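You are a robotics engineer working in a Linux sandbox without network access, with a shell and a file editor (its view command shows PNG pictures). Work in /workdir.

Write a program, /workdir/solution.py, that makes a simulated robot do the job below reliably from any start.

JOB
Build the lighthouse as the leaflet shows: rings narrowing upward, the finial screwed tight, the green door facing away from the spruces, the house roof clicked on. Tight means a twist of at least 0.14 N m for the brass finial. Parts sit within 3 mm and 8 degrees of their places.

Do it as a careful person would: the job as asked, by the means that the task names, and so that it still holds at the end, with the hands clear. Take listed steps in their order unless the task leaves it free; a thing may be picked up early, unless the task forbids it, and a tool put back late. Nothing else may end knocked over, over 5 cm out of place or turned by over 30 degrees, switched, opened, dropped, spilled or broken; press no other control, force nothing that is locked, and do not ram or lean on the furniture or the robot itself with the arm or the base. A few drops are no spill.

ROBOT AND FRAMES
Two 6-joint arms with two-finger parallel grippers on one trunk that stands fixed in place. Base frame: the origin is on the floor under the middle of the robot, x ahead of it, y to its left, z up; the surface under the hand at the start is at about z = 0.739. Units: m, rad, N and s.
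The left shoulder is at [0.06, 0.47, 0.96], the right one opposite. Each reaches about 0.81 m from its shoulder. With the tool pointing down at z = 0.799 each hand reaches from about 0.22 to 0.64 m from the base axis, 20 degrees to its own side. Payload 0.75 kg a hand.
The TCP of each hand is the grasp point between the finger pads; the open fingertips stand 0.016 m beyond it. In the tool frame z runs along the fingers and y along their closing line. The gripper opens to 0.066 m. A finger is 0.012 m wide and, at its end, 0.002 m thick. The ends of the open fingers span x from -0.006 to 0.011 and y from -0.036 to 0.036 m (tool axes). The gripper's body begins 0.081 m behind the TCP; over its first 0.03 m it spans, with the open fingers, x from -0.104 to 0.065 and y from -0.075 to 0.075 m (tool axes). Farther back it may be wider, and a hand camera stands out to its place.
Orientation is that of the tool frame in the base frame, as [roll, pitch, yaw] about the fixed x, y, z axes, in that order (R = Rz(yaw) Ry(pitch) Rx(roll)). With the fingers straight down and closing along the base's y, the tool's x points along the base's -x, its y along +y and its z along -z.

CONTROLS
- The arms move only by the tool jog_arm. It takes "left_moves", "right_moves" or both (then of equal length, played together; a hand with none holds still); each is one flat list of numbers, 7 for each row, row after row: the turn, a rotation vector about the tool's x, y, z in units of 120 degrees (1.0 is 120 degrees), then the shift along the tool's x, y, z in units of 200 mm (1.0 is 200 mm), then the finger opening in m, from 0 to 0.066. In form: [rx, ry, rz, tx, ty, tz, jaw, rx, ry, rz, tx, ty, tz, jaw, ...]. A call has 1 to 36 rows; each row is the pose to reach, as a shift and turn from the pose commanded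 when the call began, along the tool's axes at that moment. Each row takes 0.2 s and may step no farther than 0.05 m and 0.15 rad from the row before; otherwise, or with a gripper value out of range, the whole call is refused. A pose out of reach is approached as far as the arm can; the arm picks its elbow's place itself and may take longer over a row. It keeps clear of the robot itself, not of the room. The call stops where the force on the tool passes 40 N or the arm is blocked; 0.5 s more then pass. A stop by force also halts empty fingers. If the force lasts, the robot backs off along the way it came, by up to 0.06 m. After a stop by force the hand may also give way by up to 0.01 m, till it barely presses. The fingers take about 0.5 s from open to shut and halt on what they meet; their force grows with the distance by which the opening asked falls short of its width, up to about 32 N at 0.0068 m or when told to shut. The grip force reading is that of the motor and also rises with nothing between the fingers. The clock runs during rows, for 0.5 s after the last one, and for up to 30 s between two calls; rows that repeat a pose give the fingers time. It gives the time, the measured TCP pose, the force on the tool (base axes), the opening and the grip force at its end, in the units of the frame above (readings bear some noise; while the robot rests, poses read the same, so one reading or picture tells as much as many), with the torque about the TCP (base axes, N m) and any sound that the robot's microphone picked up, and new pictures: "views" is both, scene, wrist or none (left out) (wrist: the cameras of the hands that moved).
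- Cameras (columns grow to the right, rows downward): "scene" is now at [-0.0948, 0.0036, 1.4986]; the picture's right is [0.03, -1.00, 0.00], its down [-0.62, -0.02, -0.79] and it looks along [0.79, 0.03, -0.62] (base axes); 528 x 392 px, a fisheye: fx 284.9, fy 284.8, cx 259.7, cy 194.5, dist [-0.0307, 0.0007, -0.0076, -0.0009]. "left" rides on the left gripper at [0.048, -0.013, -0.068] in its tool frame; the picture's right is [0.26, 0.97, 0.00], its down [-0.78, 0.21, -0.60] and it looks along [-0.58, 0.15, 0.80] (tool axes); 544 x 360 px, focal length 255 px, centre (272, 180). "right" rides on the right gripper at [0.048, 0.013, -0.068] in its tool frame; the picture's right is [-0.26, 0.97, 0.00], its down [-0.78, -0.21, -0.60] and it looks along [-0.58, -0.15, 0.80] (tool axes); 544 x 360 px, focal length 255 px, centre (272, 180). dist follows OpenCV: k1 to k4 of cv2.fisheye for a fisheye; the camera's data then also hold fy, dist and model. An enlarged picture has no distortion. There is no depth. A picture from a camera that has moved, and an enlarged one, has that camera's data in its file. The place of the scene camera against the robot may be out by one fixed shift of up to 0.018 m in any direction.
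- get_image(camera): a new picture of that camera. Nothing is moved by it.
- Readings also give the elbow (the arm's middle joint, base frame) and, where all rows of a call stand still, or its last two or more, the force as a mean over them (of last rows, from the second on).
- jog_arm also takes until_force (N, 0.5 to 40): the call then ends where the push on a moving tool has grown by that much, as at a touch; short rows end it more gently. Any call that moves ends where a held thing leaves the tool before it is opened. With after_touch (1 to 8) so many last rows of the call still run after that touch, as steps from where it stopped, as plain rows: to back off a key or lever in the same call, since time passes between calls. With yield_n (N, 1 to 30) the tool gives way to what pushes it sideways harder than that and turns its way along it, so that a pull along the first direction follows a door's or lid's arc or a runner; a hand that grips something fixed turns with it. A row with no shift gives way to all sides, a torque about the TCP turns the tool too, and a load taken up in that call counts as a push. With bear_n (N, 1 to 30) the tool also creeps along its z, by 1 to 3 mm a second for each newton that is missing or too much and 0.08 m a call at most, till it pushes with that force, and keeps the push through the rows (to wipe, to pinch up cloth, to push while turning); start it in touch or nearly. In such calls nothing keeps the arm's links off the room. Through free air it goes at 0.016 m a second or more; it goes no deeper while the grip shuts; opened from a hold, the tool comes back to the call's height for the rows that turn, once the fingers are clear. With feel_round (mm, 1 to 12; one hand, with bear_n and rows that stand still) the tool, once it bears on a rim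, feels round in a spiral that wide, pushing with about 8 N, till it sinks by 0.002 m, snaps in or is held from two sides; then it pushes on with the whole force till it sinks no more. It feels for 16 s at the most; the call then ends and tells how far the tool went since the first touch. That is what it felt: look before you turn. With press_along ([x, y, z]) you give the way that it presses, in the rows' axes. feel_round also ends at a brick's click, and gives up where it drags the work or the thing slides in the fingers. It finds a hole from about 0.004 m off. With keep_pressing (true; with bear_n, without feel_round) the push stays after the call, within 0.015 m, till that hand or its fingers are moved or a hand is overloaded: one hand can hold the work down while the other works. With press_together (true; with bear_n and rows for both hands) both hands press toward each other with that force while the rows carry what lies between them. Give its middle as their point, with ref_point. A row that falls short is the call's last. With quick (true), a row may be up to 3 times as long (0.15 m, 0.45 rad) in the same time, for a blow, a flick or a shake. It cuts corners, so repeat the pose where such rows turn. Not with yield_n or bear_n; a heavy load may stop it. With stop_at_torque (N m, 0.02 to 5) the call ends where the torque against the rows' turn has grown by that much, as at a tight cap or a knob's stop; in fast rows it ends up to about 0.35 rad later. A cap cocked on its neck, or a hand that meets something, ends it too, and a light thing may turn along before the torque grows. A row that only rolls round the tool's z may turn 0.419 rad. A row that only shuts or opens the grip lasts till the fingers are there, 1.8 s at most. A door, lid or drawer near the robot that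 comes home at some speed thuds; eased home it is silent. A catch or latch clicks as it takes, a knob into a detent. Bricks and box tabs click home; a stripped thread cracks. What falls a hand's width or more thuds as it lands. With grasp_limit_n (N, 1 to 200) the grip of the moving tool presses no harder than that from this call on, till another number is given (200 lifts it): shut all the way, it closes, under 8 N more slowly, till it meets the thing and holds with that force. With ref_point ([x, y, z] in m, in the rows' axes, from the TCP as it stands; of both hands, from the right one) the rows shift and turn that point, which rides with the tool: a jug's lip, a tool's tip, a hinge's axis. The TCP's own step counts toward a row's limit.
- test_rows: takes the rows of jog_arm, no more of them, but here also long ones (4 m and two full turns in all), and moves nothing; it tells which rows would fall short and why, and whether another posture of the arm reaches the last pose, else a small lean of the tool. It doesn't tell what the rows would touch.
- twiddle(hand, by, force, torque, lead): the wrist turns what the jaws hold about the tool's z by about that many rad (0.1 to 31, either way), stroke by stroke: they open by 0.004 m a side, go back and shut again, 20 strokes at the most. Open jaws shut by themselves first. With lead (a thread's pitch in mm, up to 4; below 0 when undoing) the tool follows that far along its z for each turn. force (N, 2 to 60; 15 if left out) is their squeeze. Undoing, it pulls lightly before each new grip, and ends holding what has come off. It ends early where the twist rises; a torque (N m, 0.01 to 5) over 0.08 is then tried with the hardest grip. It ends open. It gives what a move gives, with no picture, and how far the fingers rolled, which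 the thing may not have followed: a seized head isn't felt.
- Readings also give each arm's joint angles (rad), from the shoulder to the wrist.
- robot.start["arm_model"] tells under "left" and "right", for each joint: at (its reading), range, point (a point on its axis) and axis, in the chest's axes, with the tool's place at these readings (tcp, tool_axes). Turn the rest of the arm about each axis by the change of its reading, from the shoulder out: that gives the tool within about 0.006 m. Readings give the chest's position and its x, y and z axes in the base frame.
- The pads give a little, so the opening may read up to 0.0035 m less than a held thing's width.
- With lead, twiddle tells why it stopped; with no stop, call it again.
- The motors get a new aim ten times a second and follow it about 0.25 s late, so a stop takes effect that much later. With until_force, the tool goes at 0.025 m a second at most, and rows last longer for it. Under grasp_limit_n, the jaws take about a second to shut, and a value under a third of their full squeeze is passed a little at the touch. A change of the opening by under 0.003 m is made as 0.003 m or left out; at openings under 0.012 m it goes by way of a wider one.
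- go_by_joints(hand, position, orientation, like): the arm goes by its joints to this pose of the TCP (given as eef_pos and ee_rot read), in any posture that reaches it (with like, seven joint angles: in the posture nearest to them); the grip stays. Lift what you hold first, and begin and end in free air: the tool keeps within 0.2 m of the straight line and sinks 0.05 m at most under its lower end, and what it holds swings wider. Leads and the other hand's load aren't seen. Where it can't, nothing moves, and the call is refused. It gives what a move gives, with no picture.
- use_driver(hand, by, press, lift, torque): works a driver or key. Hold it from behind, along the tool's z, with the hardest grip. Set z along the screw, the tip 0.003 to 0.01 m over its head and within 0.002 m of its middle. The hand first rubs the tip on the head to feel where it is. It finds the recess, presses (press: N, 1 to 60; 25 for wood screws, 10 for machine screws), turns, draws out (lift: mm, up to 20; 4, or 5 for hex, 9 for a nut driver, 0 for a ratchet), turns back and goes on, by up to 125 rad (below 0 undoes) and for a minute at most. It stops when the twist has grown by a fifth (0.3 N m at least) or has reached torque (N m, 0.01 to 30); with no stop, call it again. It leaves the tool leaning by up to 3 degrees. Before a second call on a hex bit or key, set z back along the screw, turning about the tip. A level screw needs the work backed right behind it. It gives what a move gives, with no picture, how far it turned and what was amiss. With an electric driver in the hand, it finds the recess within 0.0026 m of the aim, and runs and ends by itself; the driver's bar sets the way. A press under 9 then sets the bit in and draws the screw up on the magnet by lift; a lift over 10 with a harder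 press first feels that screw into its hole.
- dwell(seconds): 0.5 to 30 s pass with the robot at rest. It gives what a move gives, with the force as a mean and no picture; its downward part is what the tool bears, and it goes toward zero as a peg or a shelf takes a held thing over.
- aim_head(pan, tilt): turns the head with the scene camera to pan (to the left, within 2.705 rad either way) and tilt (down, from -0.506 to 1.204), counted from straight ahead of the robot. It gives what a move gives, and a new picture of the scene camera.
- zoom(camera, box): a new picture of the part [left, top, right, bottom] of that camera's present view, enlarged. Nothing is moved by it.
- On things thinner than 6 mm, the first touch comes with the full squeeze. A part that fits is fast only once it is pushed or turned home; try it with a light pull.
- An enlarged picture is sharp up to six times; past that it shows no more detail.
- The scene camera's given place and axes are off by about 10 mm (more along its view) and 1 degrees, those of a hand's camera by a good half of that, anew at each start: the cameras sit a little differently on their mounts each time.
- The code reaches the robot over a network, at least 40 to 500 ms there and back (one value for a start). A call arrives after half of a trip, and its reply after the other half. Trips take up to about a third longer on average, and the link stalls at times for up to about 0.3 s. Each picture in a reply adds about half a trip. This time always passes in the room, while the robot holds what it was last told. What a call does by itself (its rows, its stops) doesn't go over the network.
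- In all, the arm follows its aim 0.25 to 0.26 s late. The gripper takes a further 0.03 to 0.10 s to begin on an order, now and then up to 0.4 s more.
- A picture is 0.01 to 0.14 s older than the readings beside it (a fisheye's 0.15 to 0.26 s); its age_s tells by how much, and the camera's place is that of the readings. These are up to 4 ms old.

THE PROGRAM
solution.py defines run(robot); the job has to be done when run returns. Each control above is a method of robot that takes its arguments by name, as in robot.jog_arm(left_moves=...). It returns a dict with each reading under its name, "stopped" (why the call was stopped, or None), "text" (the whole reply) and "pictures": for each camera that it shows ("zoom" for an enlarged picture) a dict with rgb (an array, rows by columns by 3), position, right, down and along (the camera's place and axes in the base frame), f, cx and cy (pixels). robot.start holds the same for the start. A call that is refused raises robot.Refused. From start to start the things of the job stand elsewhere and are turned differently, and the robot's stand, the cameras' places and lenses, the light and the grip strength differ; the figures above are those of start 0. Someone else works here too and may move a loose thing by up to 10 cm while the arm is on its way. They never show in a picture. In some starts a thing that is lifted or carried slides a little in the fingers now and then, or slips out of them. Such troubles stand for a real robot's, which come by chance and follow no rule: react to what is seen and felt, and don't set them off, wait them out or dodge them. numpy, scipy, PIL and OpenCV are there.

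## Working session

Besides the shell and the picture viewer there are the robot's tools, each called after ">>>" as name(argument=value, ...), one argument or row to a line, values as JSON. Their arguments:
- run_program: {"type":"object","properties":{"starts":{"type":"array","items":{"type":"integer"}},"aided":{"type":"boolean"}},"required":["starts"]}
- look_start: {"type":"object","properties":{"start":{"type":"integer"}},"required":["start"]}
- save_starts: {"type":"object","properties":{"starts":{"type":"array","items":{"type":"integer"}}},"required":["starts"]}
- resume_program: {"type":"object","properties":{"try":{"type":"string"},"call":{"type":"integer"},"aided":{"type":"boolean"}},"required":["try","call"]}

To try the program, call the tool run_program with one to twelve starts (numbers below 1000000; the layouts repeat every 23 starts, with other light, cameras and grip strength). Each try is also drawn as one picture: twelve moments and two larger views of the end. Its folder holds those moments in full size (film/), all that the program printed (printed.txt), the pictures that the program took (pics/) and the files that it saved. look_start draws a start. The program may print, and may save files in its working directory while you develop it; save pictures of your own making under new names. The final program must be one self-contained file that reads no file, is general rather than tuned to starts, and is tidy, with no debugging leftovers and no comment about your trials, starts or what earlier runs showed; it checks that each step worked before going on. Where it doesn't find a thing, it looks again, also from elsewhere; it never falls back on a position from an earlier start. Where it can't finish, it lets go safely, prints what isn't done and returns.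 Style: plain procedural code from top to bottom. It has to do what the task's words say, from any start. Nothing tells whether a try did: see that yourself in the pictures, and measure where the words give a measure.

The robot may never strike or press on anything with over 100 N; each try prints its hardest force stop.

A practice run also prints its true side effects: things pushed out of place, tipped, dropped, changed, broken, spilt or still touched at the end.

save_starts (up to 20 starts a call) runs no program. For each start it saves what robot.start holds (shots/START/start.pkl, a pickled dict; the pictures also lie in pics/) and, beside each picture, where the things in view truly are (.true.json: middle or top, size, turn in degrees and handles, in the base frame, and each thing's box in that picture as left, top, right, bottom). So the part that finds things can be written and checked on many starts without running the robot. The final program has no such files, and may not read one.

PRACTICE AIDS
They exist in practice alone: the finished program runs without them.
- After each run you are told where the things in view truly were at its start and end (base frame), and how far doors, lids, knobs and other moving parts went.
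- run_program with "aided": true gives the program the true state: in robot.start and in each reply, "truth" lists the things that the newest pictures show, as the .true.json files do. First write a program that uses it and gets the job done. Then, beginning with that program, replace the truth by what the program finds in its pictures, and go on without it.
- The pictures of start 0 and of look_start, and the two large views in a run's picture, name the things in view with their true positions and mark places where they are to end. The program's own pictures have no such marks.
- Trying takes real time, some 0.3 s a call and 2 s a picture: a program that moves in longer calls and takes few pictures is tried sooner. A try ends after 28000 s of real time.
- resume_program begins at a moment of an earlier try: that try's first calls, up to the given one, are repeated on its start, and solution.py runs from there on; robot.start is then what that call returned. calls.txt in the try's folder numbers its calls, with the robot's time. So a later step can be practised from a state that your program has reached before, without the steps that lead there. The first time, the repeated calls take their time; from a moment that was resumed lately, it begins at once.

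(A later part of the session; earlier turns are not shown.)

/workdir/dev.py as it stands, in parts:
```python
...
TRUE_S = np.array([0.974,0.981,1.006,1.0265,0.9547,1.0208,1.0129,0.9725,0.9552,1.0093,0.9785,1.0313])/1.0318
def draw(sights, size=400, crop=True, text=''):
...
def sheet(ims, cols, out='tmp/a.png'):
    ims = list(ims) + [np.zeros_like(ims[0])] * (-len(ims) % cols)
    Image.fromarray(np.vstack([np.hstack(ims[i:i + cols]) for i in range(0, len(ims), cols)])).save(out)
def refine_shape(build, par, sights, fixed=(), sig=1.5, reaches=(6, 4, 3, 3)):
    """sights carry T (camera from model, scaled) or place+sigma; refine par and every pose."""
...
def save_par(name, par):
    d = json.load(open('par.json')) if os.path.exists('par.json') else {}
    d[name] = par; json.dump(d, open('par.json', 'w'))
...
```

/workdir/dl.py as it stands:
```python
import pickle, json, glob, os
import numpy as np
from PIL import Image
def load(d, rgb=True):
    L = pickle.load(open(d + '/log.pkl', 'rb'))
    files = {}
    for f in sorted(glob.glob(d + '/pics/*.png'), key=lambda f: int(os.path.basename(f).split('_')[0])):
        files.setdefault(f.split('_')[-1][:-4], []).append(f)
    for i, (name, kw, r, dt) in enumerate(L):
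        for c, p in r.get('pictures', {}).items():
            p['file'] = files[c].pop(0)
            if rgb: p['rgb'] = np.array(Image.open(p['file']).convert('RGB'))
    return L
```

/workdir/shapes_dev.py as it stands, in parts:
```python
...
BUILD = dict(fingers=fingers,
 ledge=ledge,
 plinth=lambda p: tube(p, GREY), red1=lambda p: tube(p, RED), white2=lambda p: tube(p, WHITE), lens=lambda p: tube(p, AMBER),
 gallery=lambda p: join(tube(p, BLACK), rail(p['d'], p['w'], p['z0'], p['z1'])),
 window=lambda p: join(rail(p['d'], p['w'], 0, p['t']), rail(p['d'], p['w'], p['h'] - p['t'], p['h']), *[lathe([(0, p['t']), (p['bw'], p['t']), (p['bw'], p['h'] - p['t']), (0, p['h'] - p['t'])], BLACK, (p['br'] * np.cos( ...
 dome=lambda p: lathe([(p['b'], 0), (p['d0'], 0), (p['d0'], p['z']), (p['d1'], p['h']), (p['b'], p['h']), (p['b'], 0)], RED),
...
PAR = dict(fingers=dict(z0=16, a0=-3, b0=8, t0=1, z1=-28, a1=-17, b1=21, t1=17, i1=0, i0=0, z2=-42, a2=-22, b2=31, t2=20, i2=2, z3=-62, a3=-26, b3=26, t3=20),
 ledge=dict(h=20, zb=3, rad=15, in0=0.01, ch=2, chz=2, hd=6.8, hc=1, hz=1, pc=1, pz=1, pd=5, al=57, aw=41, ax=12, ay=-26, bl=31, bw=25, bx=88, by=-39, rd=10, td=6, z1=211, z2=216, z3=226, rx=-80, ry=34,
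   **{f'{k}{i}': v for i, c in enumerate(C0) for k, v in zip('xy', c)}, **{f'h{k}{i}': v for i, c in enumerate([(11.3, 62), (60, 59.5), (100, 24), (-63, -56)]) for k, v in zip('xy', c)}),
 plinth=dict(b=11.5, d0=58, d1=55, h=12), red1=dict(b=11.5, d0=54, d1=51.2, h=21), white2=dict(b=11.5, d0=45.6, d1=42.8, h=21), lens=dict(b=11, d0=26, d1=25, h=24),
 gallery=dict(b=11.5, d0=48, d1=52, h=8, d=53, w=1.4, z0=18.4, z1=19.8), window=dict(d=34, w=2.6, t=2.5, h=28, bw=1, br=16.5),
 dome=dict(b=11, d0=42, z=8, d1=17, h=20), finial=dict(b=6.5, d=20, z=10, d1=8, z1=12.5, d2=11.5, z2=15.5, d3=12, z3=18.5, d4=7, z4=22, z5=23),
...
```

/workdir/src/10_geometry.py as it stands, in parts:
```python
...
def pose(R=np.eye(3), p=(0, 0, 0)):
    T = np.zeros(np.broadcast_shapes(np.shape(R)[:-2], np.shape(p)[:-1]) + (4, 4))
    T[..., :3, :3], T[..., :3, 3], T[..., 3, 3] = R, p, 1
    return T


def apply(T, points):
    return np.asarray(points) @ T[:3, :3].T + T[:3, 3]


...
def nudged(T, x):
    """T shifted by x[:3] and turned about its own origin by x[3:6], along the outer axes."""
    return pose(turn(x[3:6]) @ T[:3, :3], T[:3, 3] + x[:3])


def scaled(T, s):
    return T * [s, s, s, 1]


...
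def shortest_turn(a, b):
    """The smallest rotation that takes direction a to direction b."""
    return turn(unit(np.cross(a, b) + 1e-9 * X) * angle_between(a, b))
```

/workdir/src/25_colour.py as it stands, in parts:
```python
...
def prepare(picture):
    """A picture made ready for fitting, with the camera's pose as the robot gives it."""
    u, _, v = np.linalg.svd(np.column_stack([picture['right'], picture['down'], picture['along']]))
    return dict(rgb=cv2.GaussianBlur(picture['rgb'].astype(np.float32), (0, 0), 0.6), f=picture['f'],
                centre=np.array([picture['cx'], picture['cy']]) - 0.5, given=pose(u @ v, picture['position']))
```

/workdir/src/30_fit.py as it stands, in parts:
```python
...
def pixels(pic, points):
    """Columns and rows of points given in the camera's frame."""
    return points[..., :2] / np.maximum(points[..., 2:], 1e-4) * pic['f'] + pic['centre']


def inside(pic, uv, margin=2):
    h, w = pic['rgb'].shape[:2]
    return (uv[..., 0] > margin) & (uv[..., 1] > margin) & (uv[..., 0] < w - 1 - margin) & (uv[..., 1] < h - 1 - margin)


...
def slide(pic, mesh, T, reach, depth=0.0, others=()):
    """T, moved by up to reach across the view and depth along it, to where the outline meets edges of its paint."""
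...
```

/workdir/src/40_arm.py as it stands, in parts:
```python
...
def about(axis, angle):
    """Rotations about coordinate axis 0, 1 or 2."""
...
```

```bash
cd /workdir && cat > tmp/g2.py <<'E'
exec(open('dev.py').read()); exec(open('shapes_dev.py').read())
NAME={'plinth':'tower plinth','red1':'large red ring','white2':'medium white ring','gallery':'railed gallery','lens':'amber lens','window':'lantern window','dome':'lantern dome','house':'keeper house','chimney':'brick chimney','shed':'oil shed','spruce':'toy spruce'}
def crop(pic,c,half):
    a=np.clip(np.round(c-half).astype(int),0,None); return {**pic,'rgb':pic['rgb'][a[1]:a[1]+2*half,a[0]:a[0]+2*half].copy(),'centre':pic['centre']-a}
def upright(a,st): return scaled(pose(about(2,a['yaw']*DEG),[*a['centre'][:2],a['foot_top_z'][0]]),TRUE_S[st])
def lying(p,d,st): return scaled(pose(shortest_turn(Z,np.array(d,float)),p),TRUE_S[st])
MAN={('roof',0):scaled(pose(about(2,-95*DEG),[.526,-.33,.756]),TRUE_S[0]),('bell',0):lying([.507,-.477,.739],Z,0),('finial',0):lying([.386,-.24,.748],[-1,.3,-.25],0),
     ('roof',2):scaled(pose(about(2,-102*DEG),[.517,-.295,.762]),TRUE_S[2]),('finial',2):lying([.322,-.325,.754],[-.1,1,-.25],2)}
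def sight(pic,cam,W,mesh,reach,sig):
    T=slide(pic,mesh,inv(cam)@W,reach); W=cam@T
    s=dict(pic=pic,mesh=mesh,place=lambda x:inv(cam)@nudged(W,x),sigma=sig); s['x']=fit([s],sig,(8,5))[0]; return s
MOS=[pickle.load(open(f'tmp/mos{st}.pkl','rb')) for st in range(12)]
E5={st:load(f'data/e5_{st}') for st in (0,2)}
def sights(kind):
    mesh=BUILD[kind](PAR[kind]); S=[]; C=[]
    for st,M in enumerate(MOS):
        Ws=[upright(a,st) for a in M['truth'] if a['name']==NAME.get(kind) and a['tilt']==0]+([MAN[kind,st]] if (kind,st) in MAN else [])
        for W in Ws:
            t=.3 if kind=='finial' else .01
            m=M['m']; c=apply(inv(M['cam'])@W,mesh['V'].mean(0)); c=c[:2]/c[2]*m['f']+[m['cx'],m['cy']]; a=np.clip(c.astype(int)-110,0,None)
            pic=prepare({**m,'rgb':m['rgb'][a[1]:a[1]+220,a[0]:a[0]+220],'cx':m['cx']-a[0],'cy':m['cy']-a[1]})
            S.append(sight(pic,M['cam'],W,mesh,.012,[.003]*3+[t,t,max(t,.05)]))
            for n,kw,r,dt in E5.get(st,[]):
                if (kw.get('tag') or '').startswith('close'):
                    pic=prepare(r['pictures']['zoom']); V=apply(inv(pic['given'])@W,mesh['V']); uv=pixels(pic,V)
                    if inside(pic,uv).mean()>.9 and V[:,2].mean()<.21 and uv[:,1].mean()<250: C.append(sight(pic,pic['given'],W,mesh,.022,[.01]*3+[max(t,.05)]*3))
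    return S,C
FIX=dict(plinth=['d0'],red1=['d0'],white2=['d0'],gallery=['d'],lens=['d0'],window=['d'],dome=['d0'],house=['l'],chimney=['h'],shed=['h'],spruce=['d0'],roof=[],bell=[],finial=[])
if __name__=='__main__':
    ims=[]
    for kind in sys.argv[1:]:
        S,C=sights(kind); print(kind,len(S),len(C),end=' ')
        refine_shape(BUILD[kind],PAR[kind],S+C,FIX[kind],1.0,(6,5,4,3,3)); save_par(kind,PAR[kind])
        C.sort(key=lambda s:s['T'][2,3]); ims+=[draw([s],310,text=kind) for s in (C[:2]+S)[:3]]
    sheet(ims,6)
E
python3 tmp/g2.py plinth red1 white2 gallery lens window dome house chimney shed spruce roof bell finial
```

```text
plinth 9 0 b=11.19 d1=55.51 h=10.16 | support [0.79 0.81 0.83 0.88]
red1 12 3 b=11.00 d1=51.15 h=20.42 | support [0.84 0.9  0.94 0.97]
white2 10 2 b=10.78 d1=43.07 h=19.94 | support [0.87 0.93 0.95 0.97]
gallery 12 2 b=10.98 d0=42.47(±0.5) d1=53.33 h=6.45 w=1.66 z0=16.29 z1=16.31 | support [0.58 0.72 0.75 0.76]
lens 12 9 b=11.10 d1=24.85 h=21.80 | support [0.53 0.83 0.88 0.96]
window 12 2 w=2.64 t=0.26 h=25.49 bw=1.28 br=16.81 | support [0.6  0.69 0.73 0.76]
dome 12 2 b=10.94 z=7.83 d1=19.15 h=19.38 | support [0.9  0.92 0.94 0.96]
house 11 2 w=40.22 h=34.97 il=30.72 iw=18.52 f=25.28 dx=-0.08 dz=13.49 dw=10.78 dh=23.94(±0.4) fx=16.17 bx=11.88 wz=20.35 ww=7.66 wh=11.15 | support [0.65 0.87 0.9  0.93]
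chimney 11 4 w=11.53 i=7.05 | support [0.65 0.73 0.86 0.96]
shed 5 3 l=29.87 w=23.85 z=24.17 rw=27.93 e=26.67 rl=30.83 dx=-0.31(±0.5) dz=11.01(±0.7) dw=5.64(±0.7) dh=16.39(±0.9) | support [0.59 0.71 0.87 0.9 ]
spruce 8 0 p=6.21 c=0.76(±0.5) t=11.00(±1.0) z0=19.49(±0.4) z1=28.45(±0.5) d1=18.31(±0.8) z2=40.25(±0.4) d2=23.05 d3=21.95 z3=45.10(±0.6) d4=13.07(±0.6) z4=55.38(±0.4) d5=15.88 d6=1.70 h=73.29(±0.4) | support [0.74 0.77 0.81 0.87]
roof 2 2 l=57.71 w=45.93 e=7.74 h=23.44 c=13.25 cy=12.71 cx=-0.07 f=5.67 | support [0.78 0.82 0.86 0.87]
bell 1 2 p=6.24 z=11.54 t=16.08 z0=31.41(±0.5) t1=9.00(±1.0) z1=34.60(±0.6) s=5.26(±0.9) z2=41.27 d2=21.58 d3=15.75 z3=45.51(±0.7) d4=12.55 z4=55.11(±0.5) d5=5.69(±0.8) h=59.13(±0.5) | support [0.88 0.9  0.92 0.95]
finial 2 8 b=7.13 d=21.35 z=10.75 d1=7.82(±0.5) z1=12.48 d2=12.51 z2=15.98 d3=12.63 z3=20.36 d4=6.57 z4=23.95 z5=22.91(±1.0) | support [0.37 0.62 0.71 0.84]
```

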